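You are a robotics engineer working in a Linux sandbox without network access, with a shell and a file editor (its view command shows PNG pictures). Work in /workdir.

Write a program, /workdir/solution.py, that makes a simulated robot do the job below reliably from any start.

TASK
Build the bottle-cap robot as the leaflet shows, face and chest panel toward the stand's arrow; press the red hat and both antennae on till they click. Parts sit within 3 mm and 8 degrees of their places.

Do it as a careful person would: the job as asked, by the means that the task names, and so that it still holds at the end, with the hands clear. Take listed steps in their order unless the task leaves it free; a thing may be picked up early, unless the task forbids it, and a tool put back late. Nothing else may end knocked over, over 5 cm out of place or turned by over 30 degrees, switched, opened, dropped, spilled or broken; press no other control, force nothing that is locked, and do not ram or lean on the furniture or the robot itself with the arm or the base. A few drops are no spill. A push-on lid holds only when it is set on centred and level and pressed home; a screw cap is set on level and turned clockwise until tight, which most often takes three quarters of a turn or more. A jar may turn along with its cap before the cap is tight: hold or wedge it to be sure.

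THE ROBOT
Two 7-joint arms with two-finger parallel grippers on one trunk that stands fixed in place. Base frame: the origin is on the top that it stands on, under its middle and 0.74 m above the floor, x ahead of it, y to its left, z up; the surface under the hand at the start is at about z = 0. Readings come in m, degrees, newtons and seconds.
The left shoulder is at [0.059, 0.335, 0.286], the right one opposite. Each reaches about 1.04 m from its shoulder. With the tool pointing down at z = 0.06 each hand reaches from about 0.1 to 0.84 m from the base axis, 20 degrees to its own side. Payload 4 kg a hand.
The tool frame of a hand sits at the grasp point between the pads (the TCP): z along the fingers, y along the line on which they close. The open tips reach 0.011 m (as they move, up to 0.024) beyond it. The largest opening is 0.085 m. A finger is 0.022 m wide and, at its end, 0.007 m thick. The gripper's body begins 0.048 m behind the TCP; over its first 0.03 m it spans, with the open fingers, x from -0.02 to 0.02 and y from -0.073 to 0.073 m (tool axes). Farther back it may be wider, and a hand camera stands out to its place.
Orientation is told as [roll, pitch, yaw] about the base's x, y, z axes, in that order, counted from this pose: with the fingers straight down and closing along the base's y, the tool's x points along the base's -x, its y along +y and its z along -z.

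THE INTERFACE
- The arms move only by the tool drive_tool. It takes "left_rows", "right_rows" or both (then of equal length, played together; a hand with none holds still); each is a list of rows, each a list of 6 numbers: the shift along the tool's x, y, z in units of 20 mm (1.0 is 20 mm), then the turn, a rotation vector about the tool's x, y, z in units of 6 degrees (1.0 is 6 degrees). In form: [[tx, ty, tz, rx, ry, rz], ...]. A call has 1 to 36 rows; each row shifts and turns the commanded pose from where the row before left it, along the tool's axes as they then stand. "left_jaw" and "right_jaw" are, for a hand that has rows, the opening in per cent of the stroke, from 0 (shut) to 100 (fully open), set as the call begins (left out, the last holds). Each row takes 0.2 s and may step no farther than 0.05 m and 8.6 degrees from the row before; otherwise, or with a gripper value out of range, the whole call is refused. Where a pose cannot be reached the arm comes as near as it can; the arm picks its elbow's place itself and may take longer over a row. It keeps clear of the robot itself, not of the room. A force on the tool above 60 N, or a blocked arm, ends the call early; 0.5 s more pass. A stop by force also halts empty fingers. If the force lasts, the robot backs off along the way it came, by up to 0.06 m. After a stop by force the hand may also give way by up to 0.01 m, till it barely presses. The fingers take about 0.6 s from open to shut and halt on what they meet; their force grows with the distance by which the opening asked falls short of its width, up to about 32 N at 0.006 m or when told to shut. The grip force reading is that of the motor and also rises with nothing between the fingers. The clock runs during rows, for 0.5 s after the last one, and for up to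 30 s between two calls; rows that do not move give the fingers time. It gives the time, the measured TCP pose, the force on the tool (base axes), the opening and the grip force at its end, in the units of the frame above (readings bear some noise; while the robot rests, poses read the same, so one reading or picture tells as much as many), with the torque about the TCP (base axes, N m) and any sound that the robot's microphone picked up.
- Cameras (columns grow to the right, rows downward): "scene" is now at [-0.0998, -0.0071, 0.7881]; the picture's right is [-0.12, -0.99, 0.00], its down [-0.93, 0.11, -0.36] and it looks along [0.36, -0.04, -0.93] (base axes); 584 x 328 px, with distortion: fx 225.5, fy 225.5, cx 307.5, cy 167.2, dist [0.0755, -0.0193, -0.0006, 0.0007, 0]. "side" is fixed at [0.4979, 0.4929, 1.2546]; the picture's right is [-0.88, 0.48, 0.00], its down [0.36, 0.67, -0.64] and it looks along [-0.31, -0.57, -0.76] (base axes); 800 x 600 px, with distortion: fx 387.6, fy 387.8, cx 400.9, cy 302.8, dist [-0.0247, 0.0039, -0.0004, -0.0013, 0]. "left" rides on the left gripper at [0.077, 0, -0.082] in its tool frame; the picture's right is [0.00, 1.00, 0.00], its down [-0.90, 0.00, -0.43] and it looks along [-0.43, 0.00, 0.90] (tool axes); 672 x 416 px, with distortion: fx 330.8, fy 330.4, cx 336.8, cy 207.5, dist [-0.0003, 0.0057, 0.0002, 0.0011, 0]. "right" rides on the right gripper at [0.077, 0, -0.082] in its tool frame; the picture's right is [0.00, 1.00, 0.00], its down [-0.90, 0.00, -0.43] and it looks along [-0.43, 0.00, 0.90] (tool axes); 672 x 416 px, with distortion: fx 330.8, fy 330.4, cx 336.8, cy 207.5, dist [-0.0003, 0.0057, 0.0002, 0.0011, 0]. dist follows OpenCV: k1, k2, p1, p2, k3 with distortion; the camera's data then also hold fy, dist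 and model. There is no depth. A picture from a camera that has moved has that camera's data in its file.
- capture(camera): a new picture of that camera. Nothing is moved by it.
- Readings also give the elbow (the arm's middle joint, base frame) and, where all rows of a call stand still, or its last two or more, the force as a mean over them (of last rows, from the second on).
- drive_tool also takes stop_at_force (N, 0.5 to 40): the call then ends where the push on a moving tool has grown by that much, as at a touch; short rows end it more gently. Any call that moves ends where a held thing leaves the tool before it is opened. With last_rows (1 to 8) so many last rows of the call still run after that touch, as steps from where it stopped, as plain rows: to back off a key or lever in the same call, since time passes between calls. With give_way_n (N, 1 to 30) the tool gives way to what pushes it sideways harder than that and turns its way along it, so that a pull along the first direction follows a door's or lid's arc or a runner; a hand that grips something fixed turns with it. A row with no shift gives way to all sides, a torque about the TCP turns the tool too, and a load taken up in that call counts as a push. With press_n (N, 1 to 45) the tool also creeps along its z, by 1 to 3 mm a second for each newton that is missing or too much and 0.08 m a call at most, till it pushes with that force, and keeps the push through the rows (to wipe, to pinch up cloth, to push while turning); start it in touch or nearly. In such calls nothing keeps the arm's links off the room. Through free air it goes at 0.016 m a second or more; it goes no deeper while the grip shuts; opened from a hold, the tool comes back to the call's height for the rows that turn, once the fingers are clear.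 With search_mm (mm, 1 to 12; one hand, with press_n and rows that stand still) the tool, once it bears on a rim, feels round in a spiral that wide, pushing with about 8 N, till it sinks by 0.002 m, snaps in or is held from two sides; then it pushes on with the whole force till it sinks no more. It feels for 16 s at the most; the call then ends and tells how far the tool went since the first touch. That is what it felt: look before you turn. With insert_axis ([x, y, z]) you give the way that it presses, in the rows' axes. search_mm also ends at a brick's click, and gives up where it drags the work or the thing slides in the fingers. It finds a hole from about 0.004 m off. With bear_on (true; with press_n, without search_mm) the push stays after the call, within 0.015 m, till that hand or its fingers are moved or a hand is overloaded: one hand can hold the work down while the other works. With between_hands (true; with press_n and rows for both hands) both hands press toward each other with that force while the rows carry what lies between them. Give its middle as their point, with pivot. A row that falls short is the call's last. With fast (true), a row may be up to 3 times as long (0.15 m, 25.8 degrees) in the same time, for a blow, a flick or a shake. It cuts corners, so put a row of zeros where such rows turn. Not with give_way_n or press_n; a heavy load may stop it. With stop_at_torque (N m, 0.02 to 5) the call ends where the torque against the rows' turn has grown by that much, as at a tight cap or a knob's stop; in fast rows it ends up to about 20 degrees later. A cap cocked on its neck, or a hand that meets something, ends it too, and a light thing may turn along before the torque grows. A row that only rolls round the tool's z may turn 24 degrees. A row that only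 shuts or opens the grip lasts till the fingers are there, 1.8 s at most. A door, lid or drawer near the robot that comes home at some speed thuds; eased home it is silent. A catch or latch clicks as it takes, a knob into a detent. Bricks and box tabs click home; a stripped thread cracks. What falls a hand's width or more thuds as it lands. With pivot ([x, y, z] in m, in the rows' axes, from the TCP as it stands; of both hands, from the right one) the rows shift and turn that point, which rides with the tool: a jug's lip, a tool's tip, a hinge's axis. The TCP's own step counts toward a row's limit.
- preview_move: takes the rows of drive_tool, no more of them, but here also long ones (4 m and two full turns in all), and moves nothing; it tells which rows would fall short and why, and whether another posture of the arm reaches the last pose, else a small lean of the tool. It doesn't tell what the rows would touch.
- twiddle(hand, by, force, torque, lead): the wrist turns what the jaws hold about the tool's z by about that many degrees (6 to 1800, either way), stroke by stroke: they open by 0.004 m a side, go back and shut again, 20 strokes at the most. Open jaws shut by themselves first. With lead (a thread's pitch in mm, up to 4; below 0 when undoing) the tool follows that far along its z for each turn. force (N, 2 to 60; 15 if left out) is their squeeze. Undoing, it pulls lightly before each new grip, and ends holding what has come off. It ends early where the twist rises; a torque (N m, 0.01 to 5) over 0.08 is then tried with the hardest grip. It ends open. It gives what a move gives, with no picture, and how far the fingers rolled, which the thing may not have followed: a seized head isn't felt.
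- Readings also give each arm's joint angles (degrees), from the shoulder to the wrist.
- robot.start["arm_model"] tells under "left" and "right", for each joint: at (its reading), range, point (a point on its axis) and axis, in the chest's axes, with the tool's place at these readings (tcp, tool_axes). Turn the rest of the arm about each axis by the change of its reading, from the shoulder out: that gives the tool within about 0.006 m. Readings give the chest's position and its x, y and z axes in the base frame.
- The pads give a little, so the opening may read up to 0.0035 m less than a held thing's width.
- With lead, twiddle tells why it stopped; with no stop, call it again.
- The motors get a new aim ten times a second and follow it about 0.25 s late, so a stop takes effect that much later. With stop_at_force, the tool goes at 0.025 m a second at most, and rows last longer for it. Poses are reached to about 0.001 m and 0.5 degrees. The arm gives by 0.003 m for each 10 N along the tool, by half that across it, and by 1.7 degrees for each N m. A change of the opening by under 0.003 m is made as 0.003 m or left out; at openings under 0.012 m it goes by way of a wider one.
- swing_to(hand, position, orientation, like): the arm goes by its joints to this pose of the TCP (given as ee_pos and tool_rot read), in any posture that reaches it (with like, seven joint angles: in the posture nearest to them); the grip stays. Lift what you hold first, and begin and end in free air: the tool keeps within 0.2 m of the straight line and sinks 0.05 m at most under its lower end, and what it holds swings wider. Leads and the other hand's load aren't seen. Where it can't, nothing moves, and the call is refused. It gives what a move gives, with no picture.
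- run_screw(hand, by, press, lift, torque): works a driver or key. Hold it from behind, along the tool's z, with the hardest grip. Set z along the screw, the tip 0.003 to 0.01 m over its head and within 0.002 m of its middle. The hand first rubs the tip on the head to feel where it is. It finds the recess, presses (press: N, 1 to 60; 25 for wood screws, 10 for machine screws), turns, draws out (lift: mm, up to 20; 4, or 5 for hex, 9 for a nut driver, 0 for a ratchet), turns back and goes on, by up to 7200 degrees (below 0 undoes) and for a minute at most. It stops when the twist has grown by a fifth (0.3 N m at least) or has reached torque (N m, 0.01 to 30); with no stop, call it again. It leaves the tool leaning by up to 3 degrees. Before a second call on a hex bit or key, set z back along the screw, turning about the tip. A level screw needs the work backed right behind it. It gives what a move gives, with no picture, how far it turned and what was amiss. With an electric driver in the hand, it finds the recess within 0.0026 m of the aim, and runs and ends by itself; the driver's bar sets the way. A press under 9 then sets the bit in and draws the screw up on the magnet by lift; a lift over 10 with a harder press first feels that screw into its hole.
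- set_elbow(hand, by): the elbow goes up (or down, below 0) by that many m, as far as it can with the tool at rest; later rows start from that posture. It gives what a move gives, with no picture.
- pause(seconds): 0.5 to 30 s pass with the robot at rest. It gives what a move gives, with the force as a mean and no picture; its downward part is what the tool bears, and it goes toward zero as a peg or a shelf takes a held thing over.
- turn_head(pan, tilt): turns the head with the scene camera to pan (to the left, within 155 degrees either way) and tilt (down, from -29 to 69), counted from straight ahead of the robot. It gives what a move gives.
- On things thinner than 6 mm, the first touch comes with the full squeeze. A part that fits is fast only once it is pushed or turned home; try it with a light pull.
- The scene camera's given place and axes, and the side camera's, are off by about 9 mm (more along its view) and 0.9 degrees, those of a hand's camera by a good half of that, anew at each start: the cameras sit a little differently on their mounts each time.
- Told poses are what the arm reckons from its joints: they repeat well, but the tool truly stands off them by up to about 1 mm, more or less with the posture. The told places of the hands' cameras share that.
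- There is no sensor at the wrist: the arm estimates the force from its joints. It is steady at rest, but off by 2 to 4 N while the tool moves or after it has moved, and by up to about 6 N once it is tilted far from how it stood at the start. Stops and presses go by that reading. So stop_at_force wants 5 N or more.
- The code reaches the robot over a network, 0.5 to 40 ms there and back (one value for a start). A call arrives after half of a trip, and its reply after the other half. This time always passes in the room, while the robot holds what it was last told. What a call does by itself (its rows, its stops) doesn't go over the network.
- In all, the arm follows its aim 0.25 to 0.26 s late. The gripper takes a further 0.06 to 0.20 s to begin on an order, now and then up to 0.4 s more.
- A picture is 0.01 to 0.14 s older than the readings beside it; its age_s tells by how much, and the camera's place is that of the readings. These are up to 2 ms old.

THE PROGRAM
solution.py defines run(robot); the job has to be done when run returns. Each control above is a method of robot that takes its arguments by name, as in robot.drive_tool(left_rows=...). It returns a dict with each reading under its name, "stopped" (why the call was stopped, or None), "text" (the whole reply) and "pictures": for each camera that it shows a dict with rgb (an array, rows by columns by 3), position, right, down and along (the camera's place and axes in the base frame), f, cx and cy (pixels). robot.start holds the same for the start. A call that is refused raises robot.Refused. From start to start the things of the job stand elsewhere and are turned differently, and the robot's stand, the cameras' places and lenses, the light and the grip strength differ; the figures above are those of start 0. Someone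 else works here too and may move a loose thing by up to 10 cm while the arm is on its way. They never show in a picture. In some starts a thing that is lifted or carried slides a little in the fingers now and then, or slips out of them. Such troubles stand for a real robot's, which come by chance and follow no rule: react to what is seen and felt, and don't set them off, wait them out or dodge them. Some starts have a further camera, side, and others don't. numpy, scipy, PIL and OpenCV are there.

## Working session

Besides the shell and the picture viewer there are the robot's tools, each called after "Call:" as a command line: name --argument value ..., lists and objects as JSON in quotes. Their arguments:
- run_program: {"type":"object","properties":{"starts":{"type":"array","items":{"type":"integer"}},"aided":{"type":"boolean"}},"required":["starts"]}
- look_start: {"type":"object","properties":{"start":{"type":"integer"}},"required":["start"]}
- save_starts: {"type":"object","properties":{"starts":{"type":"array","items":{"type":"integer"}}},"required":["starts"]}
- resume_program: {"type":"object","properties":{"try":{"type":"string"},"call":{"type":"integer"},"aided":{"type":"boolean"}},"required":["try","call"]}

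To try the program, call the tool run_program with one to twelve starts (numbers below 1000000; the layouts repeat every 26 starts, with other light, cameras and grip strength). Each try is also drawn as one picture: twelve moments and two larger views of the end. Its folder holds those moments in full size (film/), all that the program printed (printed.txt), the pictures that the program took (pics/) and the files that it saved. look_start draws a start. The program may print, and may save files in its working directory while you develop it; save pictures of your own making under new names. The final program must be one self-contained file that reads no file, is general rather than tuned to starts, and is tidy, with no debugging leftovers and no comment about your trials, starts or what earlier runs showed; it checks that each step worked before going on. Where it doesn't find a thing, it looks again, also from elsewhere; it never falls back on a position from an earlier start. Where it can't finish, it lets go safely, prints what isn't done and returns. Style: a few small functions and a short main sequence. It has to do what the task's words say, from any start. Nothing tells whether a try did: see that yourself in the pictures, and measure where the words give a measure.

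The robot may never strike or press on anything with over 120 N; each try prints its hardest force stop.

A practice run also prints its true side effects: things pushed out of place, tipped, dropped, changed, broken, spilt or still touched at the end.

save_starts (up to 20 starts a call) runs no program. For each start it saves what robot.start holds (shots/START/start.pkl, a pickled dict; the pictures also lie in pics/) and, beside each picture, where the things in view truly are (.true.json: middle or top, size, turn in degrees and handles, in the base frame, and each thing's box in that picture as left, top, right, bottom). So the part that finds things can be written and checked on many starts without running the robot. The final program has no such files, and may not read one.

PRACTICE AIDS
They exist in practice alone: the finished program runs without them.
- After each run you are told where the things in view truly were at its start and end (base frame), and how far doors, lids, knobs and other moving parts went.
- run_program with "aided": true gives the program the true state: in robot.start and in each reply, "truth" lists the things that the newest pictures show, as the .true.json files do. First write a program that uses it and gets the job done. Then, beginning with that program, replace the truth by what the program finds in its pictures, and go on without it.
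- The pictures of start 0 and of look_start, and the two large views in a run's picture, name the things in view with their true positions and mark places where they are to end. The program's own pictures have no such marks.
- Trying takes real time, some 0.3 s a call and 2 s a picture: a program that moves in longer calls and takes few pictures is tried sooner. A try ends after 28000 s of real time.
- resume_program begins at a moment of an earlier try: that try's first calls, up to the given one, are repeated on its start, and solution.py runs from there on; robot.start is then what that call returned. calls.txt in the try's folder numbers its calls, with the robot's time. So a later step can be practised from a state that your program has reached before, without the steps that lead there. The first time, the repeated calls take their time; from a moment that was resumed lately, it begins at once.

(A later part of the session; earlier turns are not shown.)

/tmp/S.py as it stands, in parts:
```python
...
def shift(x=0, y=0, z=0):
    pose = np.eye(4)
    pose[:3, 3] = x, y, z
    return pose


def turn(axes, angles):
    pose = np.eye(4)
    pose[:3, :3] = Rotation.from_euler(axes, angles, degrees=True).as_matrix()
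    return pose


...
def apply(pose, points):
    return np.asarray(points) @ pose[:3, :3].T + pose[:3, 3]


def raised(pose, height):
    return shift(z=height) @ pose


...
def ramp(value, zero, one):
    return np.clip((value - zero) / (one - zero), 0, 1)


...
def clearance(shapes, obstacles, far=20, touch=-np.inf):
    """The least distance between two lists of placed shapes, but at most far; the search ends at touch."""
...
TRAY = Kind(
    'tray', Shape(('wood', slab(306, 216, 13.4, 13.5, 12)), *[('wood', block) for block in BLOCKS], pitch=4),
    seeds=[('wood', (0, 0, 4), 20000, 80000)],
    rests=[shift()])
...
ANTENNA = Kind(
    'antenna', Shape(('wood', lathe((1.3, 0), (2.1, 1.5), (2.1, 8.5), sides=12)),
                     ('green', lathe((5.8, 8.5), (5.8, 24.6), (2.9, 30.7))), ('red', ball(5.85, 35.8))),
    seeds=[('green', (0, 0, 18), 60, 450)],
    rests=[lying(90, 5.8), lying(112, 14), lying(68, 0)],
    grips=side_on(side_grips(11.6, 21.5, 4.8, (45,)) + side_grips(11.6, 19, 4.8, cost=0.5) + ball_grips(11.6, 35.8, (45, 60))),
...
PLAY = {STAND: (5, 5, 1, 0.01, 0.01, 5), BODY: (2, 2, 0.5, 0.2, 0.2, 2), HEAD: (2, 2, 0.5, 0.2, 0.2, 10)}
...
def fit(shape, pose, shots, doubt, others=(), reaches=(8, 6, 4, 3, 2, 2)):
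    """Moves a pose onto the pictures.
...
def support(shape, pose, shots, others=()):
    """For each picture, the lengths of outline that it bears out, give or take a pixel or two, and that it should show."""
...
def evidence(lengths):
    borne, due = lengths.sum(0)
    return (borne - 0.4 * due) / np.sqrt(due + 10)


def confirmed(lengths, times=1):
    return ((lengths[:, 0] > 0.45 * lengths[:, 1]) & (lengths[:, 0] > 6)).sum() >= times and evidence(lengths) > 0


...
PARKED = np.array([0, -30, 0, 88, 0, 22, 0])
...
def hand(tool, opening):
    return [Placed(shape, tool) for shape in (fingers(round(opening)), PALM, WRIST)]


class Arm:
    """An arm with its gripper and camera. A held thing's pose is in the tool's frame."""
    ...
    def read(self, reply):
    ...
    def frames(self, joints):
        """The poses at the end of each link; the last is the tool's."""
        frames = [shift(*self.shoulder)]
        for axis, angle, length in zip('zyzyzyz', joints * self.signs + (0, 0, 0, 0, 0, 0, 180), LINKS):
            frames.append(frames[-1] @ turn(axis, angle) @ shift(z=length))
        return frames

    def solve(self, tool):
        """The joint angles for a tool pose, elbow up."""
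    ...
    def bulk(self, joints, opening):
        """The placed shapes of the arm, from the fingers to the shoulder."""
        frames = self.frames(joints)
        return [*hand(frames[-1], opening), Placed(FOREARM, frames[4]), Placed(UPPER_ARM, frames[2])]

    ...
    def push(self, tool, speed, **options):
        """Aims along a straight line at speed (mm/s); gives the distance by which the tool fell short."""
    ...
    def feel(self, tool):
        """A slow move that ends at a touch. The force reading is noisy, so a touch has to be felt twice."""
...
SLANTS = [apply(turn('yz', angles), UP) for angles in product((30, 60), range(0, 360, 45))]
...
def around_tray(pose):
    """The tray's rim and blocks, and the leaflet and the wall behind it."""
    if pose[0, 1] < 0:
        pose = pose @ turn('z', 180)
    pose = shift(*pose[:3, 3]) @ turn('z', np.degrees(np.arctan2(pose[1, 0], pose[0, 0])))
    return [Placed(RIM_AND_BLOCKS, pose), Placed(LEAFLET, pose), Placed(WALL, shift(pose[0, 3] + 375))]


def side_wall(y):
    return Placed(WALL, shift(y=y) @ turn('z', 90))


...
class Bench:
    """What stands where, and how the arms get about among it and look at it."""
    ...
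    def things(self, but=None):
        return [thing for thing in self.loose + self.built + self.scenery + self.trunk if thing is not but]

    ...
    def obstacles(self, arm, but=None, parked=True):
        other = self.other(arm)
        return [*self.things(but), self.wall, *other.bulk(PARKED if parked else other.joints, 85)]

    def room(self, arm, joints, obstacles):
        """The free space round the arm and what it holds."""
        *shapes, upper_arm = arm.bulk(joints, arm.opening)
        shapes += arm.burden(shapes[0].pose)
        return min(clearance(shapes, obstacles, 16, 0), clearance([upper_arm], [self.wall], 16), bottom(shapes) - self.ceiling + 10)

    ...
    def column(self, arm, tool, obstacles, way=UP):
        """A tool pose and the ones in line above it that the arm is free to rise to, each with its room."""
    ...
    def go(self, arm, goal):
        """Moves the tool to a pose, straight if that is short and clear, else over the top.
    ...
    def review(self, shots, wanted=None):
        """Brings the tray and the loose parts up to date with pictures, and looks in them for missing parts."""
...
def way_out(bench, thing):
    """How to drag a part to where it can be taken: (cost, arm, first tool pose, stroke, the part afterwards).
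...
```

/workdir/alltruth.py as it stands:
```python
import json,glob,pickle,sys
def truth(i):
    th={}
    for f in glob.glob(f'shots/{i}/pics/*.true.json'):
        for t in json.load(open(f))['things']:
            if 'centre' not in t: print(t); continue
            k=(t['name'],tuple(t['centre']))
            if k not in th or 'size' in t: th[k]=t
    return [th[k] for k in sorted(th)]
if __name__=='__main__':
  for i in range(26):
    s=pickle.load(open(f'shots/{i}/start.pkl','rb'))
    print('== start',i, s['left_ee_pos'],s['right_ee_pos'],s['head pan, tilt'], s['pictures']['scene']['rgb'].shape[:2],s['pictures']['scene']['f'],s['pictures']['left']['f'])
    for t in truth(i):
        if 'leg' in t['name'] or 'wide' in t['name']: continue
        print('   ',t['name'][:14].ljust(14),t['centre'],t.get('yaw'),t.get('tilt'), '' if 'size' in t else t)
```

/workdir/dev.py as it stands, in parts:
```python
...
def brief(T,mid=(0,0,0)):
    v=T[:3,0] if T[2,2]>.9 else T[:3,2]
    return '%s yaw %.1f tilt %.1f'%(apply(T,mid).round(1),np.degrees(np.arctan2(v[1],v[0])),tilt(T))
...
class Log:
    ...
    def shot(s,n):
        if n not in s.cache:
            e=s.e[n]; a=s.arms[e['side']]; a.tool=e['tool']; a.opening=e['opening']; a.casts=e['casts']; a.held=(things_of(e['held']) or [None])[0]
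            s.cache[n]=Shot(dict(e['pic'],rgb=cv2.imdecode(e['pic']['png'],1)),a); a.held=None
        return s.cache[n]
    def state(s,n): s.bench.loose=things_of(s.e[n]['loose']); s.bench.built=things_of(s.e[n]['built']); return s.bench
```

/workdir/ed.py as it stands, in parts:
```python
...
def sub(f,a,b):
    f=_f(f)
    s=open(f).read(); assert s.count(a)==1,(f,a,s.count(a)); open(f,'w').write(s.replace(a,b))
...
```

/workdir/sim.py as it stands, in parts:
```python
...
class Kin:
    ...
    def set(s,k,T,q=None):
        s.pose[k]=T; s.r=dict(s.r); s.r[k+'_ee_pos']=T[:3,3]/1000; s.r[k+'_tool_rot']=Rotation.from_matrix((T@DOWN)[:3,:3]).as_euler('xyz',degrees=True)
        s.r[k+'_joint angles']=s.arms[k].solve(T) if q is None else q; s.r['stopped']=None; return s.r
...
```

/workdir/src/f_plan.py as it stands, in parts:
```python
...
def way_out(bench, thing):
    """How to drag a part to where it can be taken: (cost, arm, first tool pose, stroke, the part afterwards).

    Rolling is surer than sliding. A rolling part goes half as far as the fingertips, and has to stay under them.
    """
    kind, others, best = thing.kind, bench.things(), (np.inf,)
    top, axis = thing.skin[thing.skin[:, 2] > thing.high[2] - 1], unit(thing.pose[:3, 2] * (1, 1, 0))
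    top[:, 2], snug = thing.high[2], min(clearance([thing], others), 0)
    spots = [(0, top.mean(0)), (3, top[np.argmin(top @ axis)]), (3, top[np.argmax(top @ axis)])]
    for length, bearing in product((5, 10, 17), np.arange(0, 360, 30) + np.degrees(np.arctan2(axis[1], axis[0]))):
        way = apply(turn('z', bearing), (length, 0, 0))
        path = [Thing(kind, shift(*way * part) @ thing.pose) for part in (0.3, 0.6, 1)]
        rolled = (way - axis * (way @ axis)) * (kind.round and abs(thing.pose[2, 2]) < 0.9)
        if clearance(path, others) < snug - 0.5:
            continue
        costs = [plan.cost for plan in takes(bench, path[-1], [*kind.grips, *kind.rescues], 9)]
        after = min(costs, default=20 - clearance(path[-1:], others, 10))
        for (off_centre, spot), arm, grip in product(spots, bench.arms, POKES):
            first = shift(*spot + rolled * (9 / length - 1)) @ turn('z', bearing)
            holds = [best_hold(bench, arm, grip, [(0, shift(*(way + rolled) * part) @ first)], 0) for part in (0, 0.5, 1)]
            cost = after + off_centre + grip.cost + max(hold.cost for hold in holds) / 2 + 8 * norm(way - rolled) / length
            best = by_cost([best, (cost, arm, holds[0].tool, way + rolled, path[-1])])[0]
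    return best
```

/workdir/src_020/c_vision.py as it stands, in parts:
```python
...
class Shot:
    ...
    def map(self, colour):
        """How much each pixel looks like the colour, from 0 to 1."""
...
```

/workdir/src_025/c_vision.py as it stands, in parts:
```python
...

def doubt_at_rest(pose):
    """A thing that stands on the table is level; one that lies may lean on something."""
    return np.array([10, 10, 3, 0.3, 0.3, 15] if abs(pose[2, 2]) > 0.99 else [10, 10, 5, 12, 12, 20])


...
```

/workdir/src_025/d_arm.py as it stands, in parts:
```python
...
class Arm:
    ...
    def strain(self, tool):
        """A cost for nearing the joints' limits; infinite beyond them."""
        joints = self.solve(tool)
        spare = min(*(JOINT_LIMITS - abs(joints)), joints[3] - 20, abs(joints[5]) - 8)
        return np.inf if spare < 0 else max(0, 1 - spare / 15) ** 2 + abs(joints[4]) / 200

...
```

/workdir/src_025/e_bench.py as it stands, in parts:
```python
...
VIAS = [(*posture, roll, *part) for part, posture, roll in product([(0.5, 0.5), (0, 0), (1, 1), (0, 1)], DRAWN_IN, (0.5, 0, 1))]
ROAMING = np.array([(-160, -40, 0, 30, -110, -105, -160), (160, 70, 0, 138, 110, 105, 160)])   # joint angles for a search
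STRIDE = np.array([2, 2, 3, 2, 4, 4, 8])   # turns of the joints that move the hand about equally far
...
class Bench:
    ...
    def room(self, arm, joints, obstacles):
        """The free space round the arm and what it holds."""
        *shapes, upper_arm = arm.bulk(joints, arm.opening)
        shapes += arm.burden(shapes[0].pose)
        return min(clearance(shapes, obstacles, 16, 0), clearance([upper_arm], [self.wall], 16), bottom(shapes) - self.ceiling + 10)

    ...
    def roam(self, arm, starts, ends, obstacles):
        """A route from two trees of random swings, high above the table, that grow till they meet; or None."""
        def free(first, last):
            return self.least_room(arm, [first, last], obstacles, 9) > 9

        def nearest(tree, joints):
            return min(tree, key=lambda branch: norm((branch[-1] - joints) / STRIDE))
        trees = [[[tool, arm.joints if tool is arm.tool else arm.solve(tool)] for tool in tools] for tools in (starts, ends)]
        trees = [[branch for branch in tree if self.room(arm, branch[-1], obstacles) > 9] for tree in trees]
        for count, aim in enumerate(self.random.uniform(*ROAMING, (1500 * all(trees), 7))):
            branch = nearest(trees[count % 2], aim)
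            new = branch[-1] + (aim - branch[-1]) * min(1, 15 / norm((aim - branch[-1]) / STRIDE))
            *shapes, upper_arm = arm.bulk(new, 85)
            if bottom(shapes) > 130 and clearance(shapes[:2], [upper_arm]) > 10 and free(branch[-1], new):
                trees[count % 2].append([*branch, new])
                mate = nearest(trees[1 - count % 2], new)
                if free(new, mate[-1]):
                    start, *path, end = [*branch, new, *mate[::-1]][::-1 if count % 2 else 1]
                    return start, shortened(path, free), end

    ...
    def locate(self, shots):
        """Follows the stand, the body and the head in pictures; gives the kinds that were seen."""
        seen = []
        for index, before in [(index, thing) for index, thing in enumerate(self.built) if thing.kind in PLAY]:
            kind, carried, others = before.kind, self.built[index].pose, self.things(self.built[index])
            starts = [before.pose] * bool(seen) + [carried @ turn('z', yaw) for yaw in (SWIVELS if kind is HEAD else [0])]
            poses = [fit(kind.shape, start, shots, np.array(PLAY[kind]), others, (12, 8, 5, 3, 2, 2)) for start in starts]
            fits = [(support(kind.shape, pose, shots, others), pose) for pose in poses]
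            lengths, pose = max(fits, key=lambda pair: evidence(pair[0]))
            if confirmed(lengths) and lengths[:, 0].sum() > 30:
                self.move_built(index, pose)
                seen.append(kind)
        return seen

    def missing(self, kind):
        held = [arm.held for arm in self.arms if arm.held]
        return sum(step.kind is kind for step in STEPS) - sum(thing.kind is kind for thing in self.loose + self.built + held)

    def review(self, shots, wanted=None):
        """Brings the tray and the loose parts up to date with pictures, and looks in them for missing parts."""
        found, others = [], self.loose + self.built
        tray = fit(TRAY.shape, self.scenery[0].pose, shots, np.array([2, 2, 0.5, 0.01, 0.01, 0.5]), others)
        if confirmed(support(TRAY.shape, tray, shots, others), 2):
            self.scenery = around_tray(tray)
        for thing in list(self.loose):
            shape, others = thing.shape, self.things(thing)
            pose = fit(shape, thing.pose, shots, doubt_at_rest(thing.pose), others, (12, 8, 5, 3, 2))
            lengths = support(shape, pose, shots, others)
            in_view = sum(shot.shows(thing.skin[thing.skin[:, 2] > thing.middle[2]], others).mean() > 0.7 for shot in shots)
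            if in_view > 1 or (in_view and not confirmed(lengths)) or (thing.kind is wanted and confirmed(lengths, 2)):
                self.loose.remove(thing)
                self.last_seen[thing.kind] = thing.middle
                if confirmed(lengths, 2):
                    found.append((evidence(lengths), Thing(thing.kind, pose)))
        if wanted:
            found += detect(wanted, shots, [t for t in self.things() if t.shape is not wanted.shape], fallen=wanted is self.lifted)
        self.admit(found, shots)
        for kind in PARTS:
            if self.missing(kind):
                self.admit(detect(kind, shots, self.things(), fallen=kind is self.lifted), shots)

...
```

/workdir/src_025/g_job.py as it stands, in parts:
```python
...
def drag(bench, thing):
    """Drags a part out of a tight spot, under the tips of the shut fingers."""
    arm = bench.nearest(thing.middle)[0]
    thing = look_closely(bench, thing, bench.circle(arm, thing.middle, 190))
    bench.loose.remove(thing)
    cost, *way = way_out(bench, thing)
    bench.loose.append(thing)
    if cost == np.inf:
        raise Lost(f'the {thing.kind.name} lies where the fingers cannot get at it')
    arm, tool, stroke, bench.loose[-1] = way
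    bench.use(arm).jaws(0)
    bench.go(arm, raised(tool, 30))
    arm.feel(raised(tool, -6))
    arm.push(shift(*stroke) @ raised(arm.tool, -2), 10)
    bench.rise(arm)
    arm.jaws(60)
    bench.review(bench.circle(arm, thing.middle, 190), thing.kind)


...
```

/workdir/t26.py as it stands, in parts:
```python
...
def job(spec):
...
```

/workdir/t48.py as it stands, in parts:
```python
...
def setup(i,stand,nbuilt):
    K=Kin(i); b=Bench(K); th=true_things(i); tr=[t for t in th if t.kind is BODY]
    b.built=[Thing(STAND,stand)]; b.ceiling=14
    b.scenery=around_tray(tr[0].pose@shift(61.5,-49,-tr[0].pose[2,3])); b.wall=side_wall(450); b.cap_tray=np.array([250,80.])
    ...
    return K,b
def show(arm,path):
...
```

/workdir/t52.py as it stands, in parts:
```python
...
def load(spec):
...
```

```bash
cd /workdir; cat > t56.py <<'E'
from dev import *
import re
for name in sys.argv[1:]:
    L=Log(name); prev=None; out=[]; cnt=0; q1=0
    for n,k,r in L.trace:
        if 'left_joint angles' in r: q1+=max(abs(r['left_joint angles'][0]),abs(r['right_joint angles'][0]))>110
    for line in open(L.dir+'/log.txt'):
        m=re.search(r'review (\[[\d, ]*\]).*tray \[(.*?)\] yaw (\S+)',line)
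        if not m: continue
        ns=eval(m.group(1)); T=shift(*map(float,m.group(2).split()))@turn('z',float(m.group(3)))
        if prev is not None and ns:
            shots=[L.shot(n) for n in ns]; b=L.state(ns[-1]); others=b.loose+b.built
            P=fit(TRAY.shape,prev,shots,np.array([2,2,.5,.01,.01,.5]),others); l=support(TRAY.shape,P,shots,others); borne,due=l.sum(0); cnt+=1
            if due>100 and borne<.5*due:
                res=[]
                for x,y in product(range(-45,46,15),repeat=2):
                    Q=fit(TRAY.shape,shift(x,y)@prev,shots,np.array([10,10,.5,.01,.01,3]),others,(16,12,8,5,3,2)); ll=support(TRAY.shape,Q,shots,others); res.append((evidence(ll),Q,ll))
                e,Q,ll=max(res,key=lambda r:r[0])
                out.append('  %s tight %.2f/%.0f ev %.1f | wide %.2f/%.0f ev %.1f conf %s move %s'%(ns,borne/due,due,evidence(l),ll.sum(0)[0]/(ll.sum(0)[1]+1e-9),ll.sum(0)[1],e,confirmed(ll,2),(Q[:3,3]-prev[:3,3]).round(0)))
            L.cache.clear()
        prev=T
    print(name,cnt,'q1>110:',q1,'\n'+'\n'.join(out[:6]) if out else '',flush=True)
E
nproc; ls -d runs/02[25]_* | sed 's/runs.//' | OMP_NUM_THREADS=1 xargs -P $(nproc) -n 1 python t56.py 2>&1 | cut -c1-150
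```

```text
2
022_start30 15 q1>110: 0 
022_start27 17 q1>110: 0 
022_start32 19 q1>110: 0 
022_start33 17 q1>110: 0 
022_start34 16 q1>110: 9 
022_start36 17 q1>110: 0 
022_start35 46 q1>110: 19 
022_start37 16 q1>110: 14 
022_start40 26 q1>110: 0 
  [159, 160, 161] tight 0.49/947 ev 2.8 | wide 0.47/936 ev 2.1 conf True move [1. 2. 1.]
022_start42 18 q1>110: 0 
  [88, 89, 90] tight 0.39/863 ev -0.4 | wide 0.63/844 ev 6.6 conf True move [2. 2. 1.]
022_start44 18 q1>110: 0 
022_start45 16 q1>110: 0 
025_start46 17 q1>110: 12 
025_start56 14 q1>110: 0 
025_start55 35 q1>110: 18 
  [178, 179, 180] tight 0.47/736 ev 1.8 | wide 0.58/728 ev 4.9 conf True move [-4. -1.  1.]
  [187, 188, 189] tight 0.50/615 ev 2.4 | wide 0.44/621 ev 1.1 conf True move [-3.  3. -0.]
025_start57 28 q1>110: 0 
  [111, 112, 113] tight 0.49/558 ev 2.2 | wide 0.60/355 ev 3.8 conf True move [ 2. 47. -1.]
  [121, 122, 123] tight 0.48/583 ev 2.0 | wide 0.60/582 ev 4.9 conf True move [-5.  5.  3.]
  [130, 131, 132] tight 0.39/1180 ev -0.2 | wide 0.50/1165 ev 3.4 conf True move [-0. 10. -1.]
025_start59 17 q1>110: 0 
025_start60 17 q1>110: 4 
025_start61 17 q1>110: 0 
025_start62 15 q1>110: 0 
025_start63 16 q1>110: 14 
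025_start64 14 q1>110: 0 
025_start65 16 q1>110: 31 
025_start58 28 q1>110: 7 
  [136, 137, 138] tight 0.03/1108 ev -12.2 | wide 0.73/1083 ev 10.8 conf True move [30.  9.  1.]
  [139, 140, 141] tight 0.07/1030 ev -10.7 | wide 0.67/1054 ev 8.7 conf True move [29.  8.  2.]
  [142, 143, 144] tight 0.12/1039 ev -8.9 | wide 0.66/1000 ev 8.3 conf True move [30.  7.  2.]
  [145, 146, 147] tight 0.05/994 ev -10.8 | wide 0.64/1042 ev 7.8 conf True move [29.  8.  2.]
  [148, 149, 150] tight 0.12/1074 ev -9.2 | wide 0.68/1034 ev 8.8 conf True move [30.  6.  2.]
  [151, 152, 153] tight 0.05/958 ev -10.7 | wide 0.66/1022 ev 8.4 conf True move [29.  8.  2.]
```

```bash
cd /workdir; cat ed.py; cat > e1.py <<'E'
from ed import *
sub('c_vision','''def doubt_at_rest(pose):''','''def best_fit(shape, starts, shots, doubt, others):
    """Of the fits from several starts, the one that the pictures bear out best: its support and its pose."""
    poses = [fit(shape, start, shots, np.array(doubt), others, (12, 8, 5, 3, 2, 2)) for start in starts]
    return max(((support(shape, pose, shots, others), pose) for pose in poses), key=lambda pair: evidence(pair[0]))


def doubt_at_rest(pose):''')
sub('e_bench','''            poses = [fit(kind.shape, start, shots, np.array(PLAY[kind]), others, (12, 8, 5, 3, 2, 2)) for start in starts]
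            fits = [(support(kind.shape, pose, shots, others), pose) for pose in poses]
            lengths, pose = max(fits, key=lambda pair: evidence(pair[0]))
''','''            lengths, pose = best_fit(kind.shape, starts, shots, PLAY[kind], others)
''')
sub('e_bench','''    def missing(self, kind):''','''    def follow_tray(self, shots):
        """Brings the tray's pose up to date with pictures; being light, it may have been shoved aside."""
        for span, doubt, needed in ((0, (2, 2, 0.5, 0.01, 0.01, 0.5), 0), (48, (10, 10, 0.5, 0.01, 0.01, 3), 4)):
            starts = [shift(x, y) @ self.scenery[0].pose for x, y in product(range(-span, span + 1, 12), repeat=2)]
            lengths, pose = best_fit(TRAY.shape, starts, shots, doubt, self.loose + self.built)
            if confirmed(lengths, 2) and evidence(lengths) > needed:
                self.scenery = around_tray(pose)
            if evidence(lengths) > -2:
                return

    def missing(self, kind):''')
sub('e_bench','''        found, others = [], self.loose + self.built
        tray = fit(TRAY.shape, self.scenery[0].pose, shots, np.array([2, 2, 0.5, 0.01, 0.01, 0.5]), others)
        if confirmed(support(TRAY.shape, tray, shots, others), 2):
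            self.scenery = around_tray(tray)
''','''        self.follow_tray(shots)
        found = []
''')
sub('e_bench','(-160, -40, 0, 30, -110','(-160, -40, 0, 65, -110')
sub('f_plan','''    spots = [(0, top.mean(0)), (3, top[np.argmin(top @ axis)]), (3, top[np.argmax(top @ axis)])]''',
'''    spots = [(0, top.mean(0)), (3, top[np.argmin(top @ axis)] + 3 * axis), (3, top[np.argmax(top @ axis)] - 3 * axis)]''')
sub('g_job','''    arm.feel(raised(tool, -6))
    arm.push(shift(*stroke) @ raised(arm.tool, -2), 10)
''','''    if arm.feel(raised(tool, -6)) > 4:   # any lower, and the tips have missed the part
        arm.push(shift(*stroke) @ raised(arm.tool, -2), 10)
''')
E
python e1.py; cat t48.py; cat t49.py
```

```text
def _f(f): return f if '/' in f else '/workdir/src/'+f+('' if f.endswith('.py') else '.py')
def sub(f,a,b):
    f=_f(f)
    s=open(f).read(); assert s.count(a)==1,(f,a,s.count(a)); open(f,'w').write(s.replace(a,b))
def span(f,a,z,b):
    """replace from a up to (not including) z"""
    f=_f(f)
    s=open(f).read(); assert s.count(a)==1,(f,a,s.count(a)); i=s.index(a); j=s.index(z,i+1) if z else len(s); open(f,'w').write(s[:i]+b+s[j:])
"""reproduce 46 and 55"""
from sim import *
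import warnings; warnings.simplefilter('ignore')
def setup(i,stand,nbuilt):
    K=Kin(i); b=Bench(K); th=true_things(i); tr=[t for t in th if t.kind is BODY]
    b.built=[Thing(STAND,stand)]; b.ceiling=14
    b.scenery=around_tray(tr[0].pose@shift(61.5,-49,-tr[0].pose[2,3])); b.wall=side_wall(450); b.cap_tray=np.array([250,80.])
    for s in STEPS[:nbuilt]: b.built.append(Thing(s.kind,b.seat(s)))
    for a in b.arms: a.read(K.set(a.side,a.frames(PARKED)[-1],PARKED)); a.aim=a.tool
    return K,b
def show(arm,path):
    for q in path: print('    ',q.round(0),arm.frames(q)[-1][:3,3].round(0))
if __name__=='__main__':
    K,b=setup(20,shift(347,-187)@turn('z',129),13); a=b.arms[1]; q=np.array([40,64,0,142,45,-109,18.])
    a.read(K.set('left',a.frames(q)[-1],q)); a.aim=a.tool; a.opening=25; K.r['left_opening']=.025
    ob=b.obstacles(a); print('room',b.room(a,q,ob),[round(r) for r,_ in b.column(a,a.tool,ob)])
    sw=Arm.swing; Arm.swing=lambda s,e,*k:(show(s,[e]),sw(s,e,*k))
    t=time.time()
    try: b.go(a,a.frames(PARKED)[-1]); print('46 ok')
    except Snag as e: print('46',e)
    print(time.time()-t)
    K,b=setup(3,shift(269,-199)@turn('z',35),13); 
    for yaw in (-77,103):
        th=Thing(ANTENNA,shift(-55,183)@turn('z',yaw)@shift(-20.8)@ANTENNA.rests[0]); b.loose=[th]
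        places=seats(STEPS[13],b.seat(STEPS[13])); t=time.time()
        plan=best_plan(b,takes(b,th,ANTENNA.grips),places); det=way_round(b,th,places); print(plan.cost,det.cost,time.time()-t)
        p=by_cost([plan,det])[0]
        if p.cost<np.inf:
            a=p.arm; print(a.side,a.solve(p.take.tool).round(0),p.take.tool[:3,2].round(2)); ob=b.obstacles(a)
            print([round(r) for r,_ in b.column(a,raised(p.take.tool,25),ob)]); t=time.time()
            try: b.go(a,raised(p.take.tool,25)); print('55 ok'); b.go(a,a.frames(PARKED)[-1])
            except Snag as e: print('55',e)
            print(time.time()-t)
"""a part dropped anywhere on the table, kinematics only: t49.py seed ..."""
from t48 import *
import multiprocessing as mp, traceback, itertools
def scene(seed):
    rng=np.random.default_rng(seed); i=int(rng.integers(26))
    th=true_things(i); st=[t for t in th if t.kind is STAND]
    if not st or not [t for t in th if t.kind is BODY]: return None
    n=int(rng.choice([12,13,13,12,11,8,7,9,1,5])); K,b=setup(i,st[0].pose,n); step=STEPS[n]; kind=step.kind
    b.cap_tray=np.mean([t.middle[:2] for t in th if t.kind in CAPS],axis=0); b.wall=side_wall(max([450]+[t.middle[1]+190 for t in th]))
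    for _ in range(999):
        rest=kind.rests[0] if kind in (ANTENNA,ARM) else kind.rests[rng.integers(2)]
        c=(b.scenery[0].middle[:2]*(w:=rng.random())+(1-w)*b.cap_tray)+rng.normal(0,130,2)
        t=Thing(kind,shift(*c)@turn('z',rng.uniform(0,360))@shift(*-apply(rest,kind.shape.middle)[:2])@rest)
        if clearance([t],b.things()+[b.wall])>0 and -90<c[0]<b.scenery[0].middle[0]+250 and c[1]>-690: break
    if abs(apply(inv(b.scenery[0].pose),t.middle)[:2]/(149,104)).max()<1: t=Thing(kind,raised(t.pose,4))
    b.loose=[t]; b.missing=lambda k:0
    return i,K,b,step,t
def job(seed):
    sc=scene(seed); out=[]
    if not sc: return '%d skip'%seed
    i,K,b,step,t=sc; kind=step.kind
    S.Arm.look=lambda s:0; S.Bench.locate=lambda s,sh:[STAND,BODY,HEAD]; S.as_held=lambda a,s:a.held; S.in_place=lambda *a:True
    S.look_closely=lambda b,t,s:t; S.Bench.review=lambda *a:0; S.press=lambda arm,f:setattr(arm,'clicked',f>30)
    def jaws(s,o):
        if o: s.held=None
        s.settle(K.drive_tool(**{s.side+'_rows':[],s.side+'_jaw':(o or getattr(s,'w',0))/.85}),s.aim)
    S.Arm.jaws=jaws; take0,drag0,lay0,roam0=S.take,S.drag,S.lay_down,Bench.roam
    def take(b,plan): plan.arm.w=plan.grip.width; take0(b,plan); plan.arm.w=0
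    S.take=take; S.drag=lambda b,*t:(out.append('drag'),drag0(b,*t)); S.lay_down=lambda b,*t:(out.append('lay'),lay0(b,*t))
    def roam(*a): r=roam0(*a); out.append('roam %s'%bool(r)); return r
    Bench.roam=roam
    def init(e,*a): out.append('SNAG %s'%a[0]); Exception.__init__(e,*a)
    S.Snag.__init__=init; t0=time.time()
    try: S.do(b,step); S.persist(S.withdraw,b)
    except S.Lost as e: out.append('LOST %s'%e)
    except Exception: out.append(traceback.format_exc())
    return '%d L%d %s %s tray %s cpu=%.0f '%(seed,i,kind.name,t.middle.round(0),b.scenery[0].middle[:2].round(0),time.time()-t0)+'; '.join(k+(' x%d'%n if n>1 else '') for k,g in itertools.groupby(out) for n in [len(list(g))])
if __name__=='__main__':
    with mp.Pool(2,maxtasksperchild=1) as p:
        for r in p.imap(job,[int(a) for a in sys.argv[1:]]): print(r,flush=True)
```

```bash
cd /workdir; cat > e2.py <<'E'
from ed import *
sub('g_job','''    if arm.feel(raised(tool, -6)) > 4:   # any lower, and the tips have missed the part
        arm.push(shift(*stroke) @ raised(arm.tool, -2), 10)
''','''    if arm.feel(raised(tool, -6)) > 4:
        arm.push(shift(*stroke) @ raised(arm.tool, -2), 10)
    else:   # the tips have missed the part
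        bench.failed.append(tool)
''')
E
python e2.py; cat > t57.py <<'E'
from dev import *
for name,ns in (('025_start58',[133,134,135]),('025_start57',[140,141,142]),('025_start57',[152,153,154])):
    L=Log(name); shots=[L.shot(n) for n in ns]; b=L.state(ns[-1]); b.wall=side_wall(450); b.ceiling=14
    if '58' in name: b.scenery=around_tray(shift(287.8,-479.7,-.4)@turn('z',-96.2))
    b.review(shots,ANTENNA); print(brief(b.scenery[0].pose)); t=[t for t in b.loose if t.kind is ANTENNA][0]; print(brief(t.pose,t.shape.middle))
    b.loose.remove(t); t0=time.time()
    for k in range(3):
        c,arm,tool,stroke,after=way_out(b,t); tip=apply(tool,(0,0,24.2))
        print(round(c,1),arm.side,'tip in part',apply(t.back,tip).round(1),'tilt',round(np.degrees(np.arccos(-tool[2,2]))),stroke,'clear',round(clearance(hand(tool,0),b.things()),1),round(time.time()-t0))
        b.failed.append(tool)
L=Log('025_start58'); b=L.state(138); b.scenery=around_tray(shift(287.8,-479.7,-.4)@turn('z',-96.2)); t0=time.time()
b.follow_tray([L.shot(n) for n in (136,137,138)]); print(brief(b.scenery[0].pose),time.time()-t0)
E
OMP_NUM_THREADS=1 python t57.py
```

```text
[ 287.9 -479.7   -0.4] yaw -96.2 tilt 0.0
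[ 194.4 -468.4    9.3] yaw -73.3 tilt 90.5
12.5 right tip in part [-8.4 -4.7  4.8] tilt 20 [32.57  9.75  0.  ] clear 1.6 4
12.5 right tip in part [-8.4 -4.7  4.8] tilt 20 [32.57  9.75  0.  ] clear 1.6 9
13.5 right tip in part [-8.4 -4.7  4.8] tilt 20 [32.57  9.75  0.  ] clear 1.6 14
[ 284.5 -267.5    0.2] yaw -91.6 tilt 0.0
[ 188.9 -305.8    9.7] yaw 63.2 tilt 89.9
10.8 left tip in part [-7.8  0.9 16.4] tilt 20 [17.86 -9.01  0.  ] clear 1.3 6
10.8 left tip in part [-7.8  0.9 16.4] tilt 20 [17.86 -9.01  0.  ] clear 1.3 12
11.4 left tip in part [-7.8  0.9 16.4] tilt 20 [17.86 -9.01  0.  ] clear 1.3 19
[ 283.9 -269.3    0.4] yaw -91.2 tilt 0.0
[ 191.9 -316.7    9.4] yaw 51.3 tilt 90.8
9.7 left tip in part [-7.7  1.9 14.3] tilt 20 [ 15.6  -12.51   0.  ] clear 2.2 5
10.0 left tip in part [-7.7  1.9 14.3] tilt 20 [ 15.6  -12.51   0.  ] clear 2.2 11
10.7 left tip in part [-7.7  1.9 14.3] tilt 20 [ 15.6  -12.51   0.  ] clear 2.2 17
[ 318.2 -469.5   -0.5] yaw -96.2 tilt 0.0 4.899543523788452
```

```bash
cd /workdir; cat > t58.py <<'E'
from t48 import *
L=Log('025_start65')
for seed in range(4):
    K,b=setup(13,L.e[137]['built'][0][1],13); b.random=np.random.default_rng(seed); a=b.arms[1]; q=np.array([68.4,55.8,0,66.3,1.7,57,7.2])
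    a.read(K.set('left',a.frames(q)[-1],q)); a.aim=a.tool; a.opening=12; K.r['left_opening']=.012
    if not seed: sw=Arm.swing; Arm.swing=lambda s,e,*k:(show(s,[e]),sw(s,e,*k))
    t=time.time()
    try: b.go(a,L.e[138]['tool']); print('ok')
    except Snag as e: print(e)
    print(time.time()-t)
E
OMP_NUM_THREADS=1 python t58.py; OMP_NUM_THREADS=1 python t48.py
```

```text
the left arm has no free way
7.822949647903442
the left arm has no free way
7.679775238037109
the left arm has no free way
7.718663692474365
the left arm has no free way
7.383488893508911
room 16 [16, 16]
     [ 44.  45.   0. 126.  59. -78. -11.] [ 245. -215.  238.]
     [ 35.  -0.   0. 115.  19.  -7.  19.] [528. -12. 480.]
     [ -4. -11.   0.  86. -36.  33. -52.] [574. 265. 721.]
     [ -0. -30.   0.  88.   0.  22.  -0.] [421. 330. 870.]
46 ok
2.3647336959838867
inf 8.350106062330244 2.1630942821502686
left [139.  33.   0. 143.  22.  19.   6.] [ 0.25  0.06 -0.97]
[16, 16, 16, 16, 16, 16, 16, 16, 16, 16, 16, 16, 16, 16, 16, 16, 14, 10, 6, 4]
55 the left arm has no free way
7.27689790725708
inf 8.67661212251168 2.529074192047119
left [139.  33.   0. 143.  22.  19.   6.] [ 0.25  0.06 -0.97]
[16, 16, 16, 16, 16, 16, 16, 16, 16, 16, 16, 16, 16, 16, 16, 16, 14, 10, 6, 4]
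55 the left arm has no free way
7.486994743347168
```

```bash
cd /workdir; cat > t59.py <<'E'
import pickle,glob,numpy as np,re
np.set_printoptions(suppress=True,precision=0,linewidth=200)
for f in sorted(glob.glob('runs/02[1-5]*/log.pkl')):
    d=pickle.load(open(f,'rb')); out=[]
    for n,e in enumerate(d['shots']):
        r=d['trace'][e['call']-2][2]; q=r[e['side']+'_joint angles']
        if abs(q[0])>100: out.append('%d %s J1=%d %s %s'%(n,e['side'][0],q[0],e['stack'][-4][:9],e['tool'][:3,3].round(0)))
    if out: print(f[5:16],len(out),out[:2])
E
python t59.py
```

```text
022_start34 3 ['124 r J1=-118 peeks [ 110. -436.   82.]', '125 r J1=-108 peeks [ 168. -457.  103.]']
022_start35 11 ['144 r J1=-102 circle [   5. -504.  222.]', '145 r J1=-108 circle [ -11. -474.  222.]']
022_start37 3 ['84 r J1=152 peeks [ -15. -228.   60.]', '85 r J1=145 peeks [ -14. -160.   57.]']
025_start46 3 ['85 r J1=-124 peeks [  93. -590.   43.]', '86 r J1=-133 peeks [  96. -522.   61.]']
025_start55 8 ['181 r J1=-110 circle [  -7. -523.  221.]', '182 r J1=-128 circle [ -79. -484.  221.]']
025_start56 1 ['137 r J1=101 sits [ 192. -144.  219.]']
025_start58 3 ['85 r J1=-113 peeks [  98. -559.   66.]', '86 r J1=-118 peeks [ 102. -492.   83.]']
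025_start60 3 ['128 r J1=-111 peeks [ 109. -438.   67.]', '129 r J1=-100 peeks [ 168. -459.  103.]']
025_start63 3 ['84 r J1=153 peeks [ -11. -230.   60.]', '85 r J1=146 peeks [ -10. -162.   57.]']
025_start65 5 ['138 l J1=158 peeks [ 84. 142. 281.]', '139 l J1=152 peeks [ 67.  95. 281.]']
```

```bash
cd /workdir; cat > e3.py <<'E'
from ed import *
sub('e_bench','(-160, -40, 0, 65, -110','(-160, -40, 0, 30, -110')
sub('e_bench','''        """The free space round the arm and what it holds."""
        *shapes, upper_arm = arm.bulk(joints, arm.opening)
''','''        """The free space round the arm and what it holds; none if elbow and wrist are both near straight."""
        if joints[3] < 70 and abs(joints[5]) < 12:
            return 0
        *shapes, upper_arm = arm.bulk(joints, arm.opening)
''')
sub('d_arm','''        """A cost for nearing the joints' limits; infinite beyond them."""''','''        """A cost for reaching round behind the trunk and for nearing the joints' limits; infinite beyond them."""''')
sub('d_arm','''max(0, 1 - spare / 15) ** 2 + abs(joints[4]) / 200''','''max(0, 1 - spare / 15) ** 2 + abs(joints[4]) / 200 + 3 * ramp(joints[0], 110, 130)''')
E
python e3.py; OMP_NUM_THREADS=1 python t58.py | grep -v '^     ' ; OMP_NUM_THREADS=1 python t48.py; cat t26.py | head -40
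```

```text
ok
11.66833758354187
the left arm has no free way
7.9340128898620605
ok
6.90440034866333
ok
12.979923486709595
room 16 [16, 16]
     [ 14.  52.   0. 139.  25. -96.  14.] [563.  74. 209.]
     [ 34.  -0.   0. 105.  18.  -5.  18.] [555. -21. 576.]
     [ -4. -12.   0.  77. -34.  32. -49.] [554. 269. 818.]
     [ -0. -30.   0.  88.   0.  22.  -0.] [421. 330. 870.]
46 ok
2.318641424179077
inf 9.631005740222115 6.079946041107178
left [139.  33.   0. 143.  22.  19.   6.] [ 0.25  0.06 -0.97]
[16, 16, 16, 16, 16, 16, 16, 16, 16, 16, 16, 16, 16, 16, 16, 16, 14, 10, 6, 4]
     [ 18.   5.   0.  67. -23.  54. -61.] [581.  61. 643.]
     [103.  -2.   0.  54. -76.  29.  23.] [-183.  -89. 1042.]
     [131.  -3.   0.  51. -74.  46.  10.] [-376.  154. 1010.]
     [146.   8.   0.  64. -72.  38.  89.] [-547.  140.  817.]
     [139.  -6.   0. 115.   7.  85.  26.] [-52. 184. 306.]
55 ok
55 the left arm has no free way
18.507062911987305
inf 10.006804483769315 6.500420570373535
left [139.  33.   0. 143.  22.  19.   6.] [ 0.25  0.06 -0.97]
[16, 16, 16, 16, 16, 16, 16, 16, 16, 16, 16, 16, 16, 16, 16, 16, 14, 10, 6, 4]
     [139.  27.   0. 142.  17.  25.  12.] [-52. 184.  51.]
55 ok
55 the left arm has no free way
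6.924262762069702
"""whole job, kinematics only: t26.py layout[:seed] ..."""
from sim import *
import multiprocessing as mp, traceback, warnings; warnings.simplefilter('ignore')
def job(spec):
    i,seed=(list(map(int,spec.split(':')))+[0])[:2]; rng=np.random.default_rng(seed); out=[]
    K=Kin(i); b=Bench(K); th=true_things(i); tr=[t for t in th if t.kind is BODY]
    if not tr or not [t for t in th if t.kind is STAND]: return spec+' no tray'
    b.built=[t for t in th if t.kind is STAND]; b.loose=[t for t in th if t.kind is not STAND]; b.ceiling=14
    b.scenery=around_tray(tr[0].pose@shift(61.5,-49,-tr[0].pose[2,3]))
    b.wall=side_wall(max([450]+[t.middle[1]+190 for t in b.loose]))
    b.cap_tray=np.mean([t.middle[:2] for t in b.loose if t.kind in CAPS] or [(270,90)],axis=0)
    def drop(kind):
        for _ in range(500):
            rest=kind.rests[0]; t=Thing(kind,b.scenery[0].pose@shift(rng.uniform(-145,145),rng.uniform(-100,100),4.2)@turn('z',rng.uniform(0,360))@shift(*-apply(rest,kind.shape.middle)[:2])@rest)
            if clearance([t],b.things())>0 and abs(apply(inv(b.scenery[0].pose),t.middle)[:2]/(149,104)).max()<1: b.loose.append(t); return
    if seed: b.loose=[t for t in b.loose if t.kind not in (ANTENNA,HAT) and not (t.kind is ARM and t.pose[2,2]<.9)]
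    for k in (ARM,HAT,ANTENNA):
        for _ in range(b.missing(k)): drop(k)
    if seed>=100:
        for k in (BODY,HEAD,WIDE_CAP,BLUE_LEG,NECK):
            for t0 in [t for t in b.loose if t.kind is k][:1]:
                b.loose.remove(t0); rest=[*k.rests[1:],*k.falls][rng.integers(len(k.rests)-1+len(k.falls))]; P=Placed(k.shape,rest); rest=shift(*-P.middle[:2],4-P.low[2])@rest
                if k is HEAD and rng.random()<.5: rest=rest@turn('z',180)
                for _ in range(999):
                    t=Thing(k,shift(*t0.middle[:2]+rng.normal(0,35,2))@turn('z',rng.uniform(0,360))@rest)
                    if clearance([t],b.things())>0: break
                b.loose.append(t)
    S.Arm.look=lambda s:0; S.Bench.locate=lambda s,sh:[STAND,BODY,HEAD]; S.as_held=lambda a,s:a.held; S.in_place=lambda *a:True
    S.look_closely=lambda b,t,s:t; S.Bench.review=lambda *a:0; S.face_first=lambda t,*a:t
    S.press=lambda arm,f:setattr(arm,'clicked',f>30)
    def jaws(s,o):
        if o: s.held=None
        s.settle(K.drive_tool(**{s.side+'_rows':[],s.side+'_jaw':(o or getattr(s,'w',0))/.85}),s.aim)
    S.Arm.jaws=jaws
    if not hasattr(S,'take0'): S.take0,S.drag0,S.lay0=S.take,S.drag,S.lay_down
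    def take(b,plan): plan.arm.w=plan.grip.width; S.take0(b,plan); plan.arm.w=0
    S.take=take
    S.drag=lambda b,*t:(out.append('%d drag'%len(b.built)),S.drag0(b,*t)); S.lay_down=lambda b,*t:(out.append('%d lay'%len(b.built)),S.lay0(b,*t))
    roam0=Bench.roam
    def roam(*a): r=roam0(*a); out.append('%d roam %s'%(len(b.built),bool(r))); return r
```

```bash
cd /workdir; cat > e4.py <<'E'
from ed import *
sub('e_bench','''none if elbow and wrist are both near straight."""
        if joints[3] < 70 and abs(joints[5]) < 12:
''','''none where it stands nearly straight up."""
        if (abs(joints[[1, 3, 5]]) < (10, 55, 12)).all():
''')
sub('e_bench','(1500 * all(trees), 7)','(5000 * all(trees), 7)')
E
python e4.py; cat > t58.py <<'E'
from t48 import *
L=Log('025_start65'); sw=Arm.swing; zs=[]
Arm.swing=lambda s,e,*k:(zs.append(s.frames(e)[-1][2,3]),sw(s,e,*k))
def trial(b,a,goal):
    t=time.time(); zs.clear()
    try: b.go(a,goal); return 'ok %.0fs n%d z%.0f'%(time.time()-t,len(zs),max(zs))
    except Snag as e: return 'FAIL %.0fs'%(time.time()-t)
for seed in range(int(sys.argv[1]),int(sys.argv[2])):
    K,b=setup(13,L.e[137]['built'][0][1],13); b.random=np.random.default_rng(seed); a=b.arms[1]; q=np.array([68.4,55.8,0,66.3,1.7,57,7.2])
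    a.read(K.set('left',a.frames(q)[-1],q)); a.aim=a.tool; a.opening=12; K.r['left_opening']=.012
    r=[trial(b,a,L.e[138]['tool']),trial(b,a,a.frames(PARKED)[-1])]
    K,b=setup(3,shift(269,-199)@turn('z',35),13); a=b.arms[1]; b.random=np.random.default_rng(seed)
    r+=[trial(b,a,a.frames(np.array([139,27,0,142,17,25,12.]))[-1]),trial(b,a,a.frames(PARKED)[-1])]
    print(seed,r,flush=True)
E
(OMP_NUM_THREADS=1 python t58.py 0 4 & OMP_NUM_THREADS=1 python t58.py 4 8; wait)
```

```text
4 ['ok 14s n6 z1072', 'ok 14s n6 z1080', 'ok 7s n6 z1113', 'ok 13s n5 z1087']
0 ['ok 16s n4 z1107', 'ok 17s n4 z1236', 'ok 8s n6 z1218', 'ok 11s n6 z1168']
1 ['ok 15s n4 z1215', 'ok 11s n4 z1148', 'ok 9s n6 z1015', 'ok 5s n5 z1216']
5 ['ok 15s n4 z1080', 'ok 13s n5 z1195', 'ok 10s n5 z1267', 'ok 8s n6 z1012']
6 ['ok 10s n5 z1248', 'ok 13s n4 z1214', 'ok 7s n4 z1225', 'ok 5s n6 z1129']
2 ['ok 10s n5 z932', 'ok 14s n5 z1079', 'ok 7s n4 z1091', 'ok 11s n4 z1232']
7 ['ok 8s n5 z1206', 'ok 14s n7 z1178', 'ok 6s n4 z1121', 'ok 11s n7 z1178']
3 ['ok 12s n6 z1206', 'ok 13s n5 z1181', 'ok 7s n6 z1260', 'ok 11s n5 z1225']
```

```bash
cd /workdir; OMP_NUM_THREADS=1 timeout 570 python t26.py $(seq 0 25) 2>&1 | cut -c1-200
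```

```text
0 t=751 cpu=28 14 lay
1 t=733 cpu=55 9 lay; 13 lay; 14 lay
2 t=720 cpu=12 9 lay
3 t=744 cpu=59 9 lay; 13 lay; 14 lay
4 t=697 cpu=12 
5 t=788 cpu=67 13 lay; 14 drag; 14 lay
6 t=652 cpu=12 
7 t=792 cpu=88 9 lay; 13 lay; 14 lay
8 t=755 cpu=42 9 lay; 14 lay
9 t=695 cpu=13 
10 t=605 cpu=10 
11 t=775 cpu=81 13 lay; 14 lay
12 t=469 cpu=7 9 lay
13 t=699 cpu=68 9 lay
14 t=759 cpu=40 9 lay; 14 drag; 14 lay
15 t=832 cpu=55 9 lay; 14 drag; 14 roam False; 14 SNAG the left arm has no free way; 14 roam False; 14 SNAG the left arm has no free way; 14 roam False; 14 SNAG the left arm has no free way; 14 roam F
16 t=762 cpu=46 14 drag; 14 lay
17 t=704 cpu=13 14 lay
18 t=750 cpu=35 9 lay; 14 lay
19 t=704 cpu=29 14 lay
20 t=670 cpu=12 
21 t=658 cpu=11 
22 t=719 cpu=26 14 lay
23 t=652 cpu=14 14 lay
24 t=720 cpu=41 14 lay
25 t=699 cpu=27 13 lay
```

```bash
cd /workdir; tail -n +41 t26.py; cat > t60.py <<'E'
from sim import *
import t26
r0=Bench.roam
def roam(b,arm,starts,ends,ob):
    print('roam',arm.side,arm.joints.round(0),'start',starts[0][:3,3].round(0),[round(b.room(arm,arm.solve(t),ob)) for t in starts])
    print(' end',ends[0][:3,3].round(0),arm.solve(ends[0]).round(0),[round(b.room(arm,arm.solve(t),ob)) for t in ends],[(t.kind.name,t.middle.round(0)) for t in b.loose+b.built[:1]], b.scenery[0].middle)
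    import traceback; print([f.name for f in traceback.extract_stack()][-8:])
    sys.exit()
Bench.roam=roam
print(t26.job('15'))
E
OMP_NUM_THREADS=1 python t60.py
```

```text
    Bench.roam=roam
    def init(e,*a): out.append('%d SNAG %s'%(len(b.built),a[0])); Exception.__init__(e,*a)
    S.Snag.__init__=init
    t0=time.time(); go=Bench.go
    def go2(s,arm,goal):
        try: go(s,arm,goal)
        except S.Snag:
            pickle.dump(dict(i=i,loose=[(t.kind.name,t.pose) for t in b.loose],built=[(t.kind.name,t.pose) for t in b.built],tray=b.scenery[0].pose,wall=b.wall.pose,r=K.r,side=arm.side,goal=goal,held=arm.held and [(arm.held.kind.name,arm.held.pose)]),open('/tmp/lost_go%s.pkl'%spec,'wb')); raise
    Bench.go=go2
    try:
        for step in STEPS:
            if any(t.kind is step.kind for t in b.loose) and not b.missing(step.kind): S.do(b,step)
            else: b.built.append(Thing(step.kind,b.seat(step)))
        k=[t.kind for t in b.built].index(HEAD); b.move_built(k,b.built[k].pose@turn('z',10))
        S.Snag.__init__=lambda e,*a:Exception.__init__(e,*a) if 'face' in a[0] else init(e,*a)
        S.persist(S.square_head,b); S.persist(S.withdraw,b)
    except S.Lost as e:
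        out.append('%d LOST %s'%(len(b.built),e)); pickle.dump(dict(i=i,loose=[(t.kind.name,t.pose) for t in b.loose],built=[(t.kind.name,t.pose) for t in b.built],tray=b.scenery[0].pose,wall=b.wall.pose,r=K.r,ct=b.cap_tray),open('/tmp/lost_%s.pkl'%spec,'wb'))
    except Exception: out.append(traceback.format_exc())
    import itertools
    return '%s t=%.0f cpu=%.0f '%(spec,K.t,time.time()-t0)+'; '.join(k+(' x%d'%n if n>1 else '') for k,g in itertools.groupby(out) for n in [len(list(g))])
if __name__=='__main__':
    with mp.Pool(int(os.environ.get('J',2)),maxtasksperchild=1) as p:
        for r in p.imap(job,sys.argv[1:]): print(r,flush=True)
roam left [ 71.  57.   0.  62. -23.  61.   5.] start [ 165. -311.   69.] [-8, -8, -8, -8, -8, -8, -8, -8, -8, -8, -8, -8, -8, -8, -8, -4, 1, 1, 1]
 end [ 185. -307.   97.] [  73.   67.    0.   34.  -12.   89. -111.] [16, 16, 16, 16, 16, 16, 16] [('antenna', array([ 153., -287.,   11.])), ('stand', array([229.,   3.,  51.]))] [ 282.98 -263.64   14.  ]
['view', 'look_from', 'shoot', 'go2', 'go', 'route', 'roam', 'roam']
```

```bash
cd /workdir; cat > t60.py <<'E'
from sim import *
import t26
def roam(b,arm,starts,ends,ob):
    print(arm.tool.round(2),arm.opening)
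    for k,sh in enumerate(arm.bulk(arm.joints,arm.opening)):
        for o in ob:
            c=clearance([sh],[o],16)
            if c<16: print(k,o.middle.round(0),round(c,1))
    ob=b.obstacles(arm)
    for way in (-arm.tool[:3,2],*SLANTS): print(way.round(1),[round(r) for r,_ in b.column(arm,arm.tool,ob,way)])
    sys.exit()
Bench.roam=roam
p0=Arm.push
def push(a,tool,*k,**kk):
    r=p0(a,tool,*k,**kk); H.append((a.side,a.tool[:3,3].round(0),a.opening)); return r
H=[]; Arm.push=push
try: print(t26.job('15'))
finally: print(H[-6:])
E
OMP_NUM_THREADS=1 python t60.py
```

```text
[[   0.42   -0.85   -0.31  164.63]
 [  -0.91   -0.4    -0.14 -310.79]
 [  -0.      0.34   -0.94   69.44]
 [   0.      0.      0.      1.  ]] 60.0
0 [  60. -330.  170.] -8.3
4 [ 60. 330. 170.] -51.0
[0.3 0.1 0.9] [-8, -3, 2, 6, 10, 15, 16, 16, 16, 16, 16, 16, 16, 16, 16, 16, 16, 16, 16, 16, 16]
[0.5 0.  0.9] [-8, -1, 6, 14, 16, 16, 16, 16, 16, 16, 16, 16, 16, 16, 16]
[0.4 0.4 0.9] [-8, -2, 4, 11, 16, 16, 16, 16, 16, 16, 16, 16, 16, 16, 16, 16, 16, 16, 16, 16, 16, 16, 16, 16, 16, 16, 16]
[0.  0.5 0.9] [-8, -6, -3, 0, 3, 6, 9, 12, 15, 16, 16, 16, 16, 16, 16, 16, 16, 16, 16, 16, 16, 16, 16, 16, 16, 16, 16]
[-0.4  0.4  0.9] [-8]
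[-0.5  0.   0.9] [-8]
[-0.4 -0.4  0.9] [-8]
[-0.  -0.5  0.9] [-8]
[ 0.4 -0.4  0.9] [-8, -4, 0, 4, 10, 16, 16, 16, 16, 16]
[0.9 0.  0.5] [-8, 4, 16, 16, 16, 16, 16, 16, 16, 16, 16, 16, 16, 16]
[0.6 0.6 0.5] [-8, 2, 14, 16, 16, 16, 16, 16, 16, 16, 16, 16, 16, 16, 16, 16, 16, 16, 16, 16, 16, 16, 16, 16, 16, 16, 16]
[0.  0.9 0.5] [-8, -4, 1, 7, 12, 16, 16, 16, 16, 16, 16, 16, 16, 16, 16, 16, 16, 15, 12, 11, 10, 10, 11, 14, 16, 16, 16]
[-0.6  0.6  0.5] [-8]
[-0.9  0.   0.5] [-8]
[-0.6 -0.6  0.5] [-8]
[-0.  -0.9  0.5] [-8]
[ 0.6 -0.6  0.5] [-8, -1, 6, 16, 16, 16, 16, 16]
[('left', array([238.,  49., 307.]), 60.0), ('right', array([ 200., -287.,   90.]), 25.6), ('right', array([ 202., -294.,  149.]), 25.6), ('left', array([ 165., -311.,   75.]), 0.0), ('left', array([ 165., -311.,   39.]), 0.0), ('left', array([ 165., -311.,   69.]), 0.0)]
```

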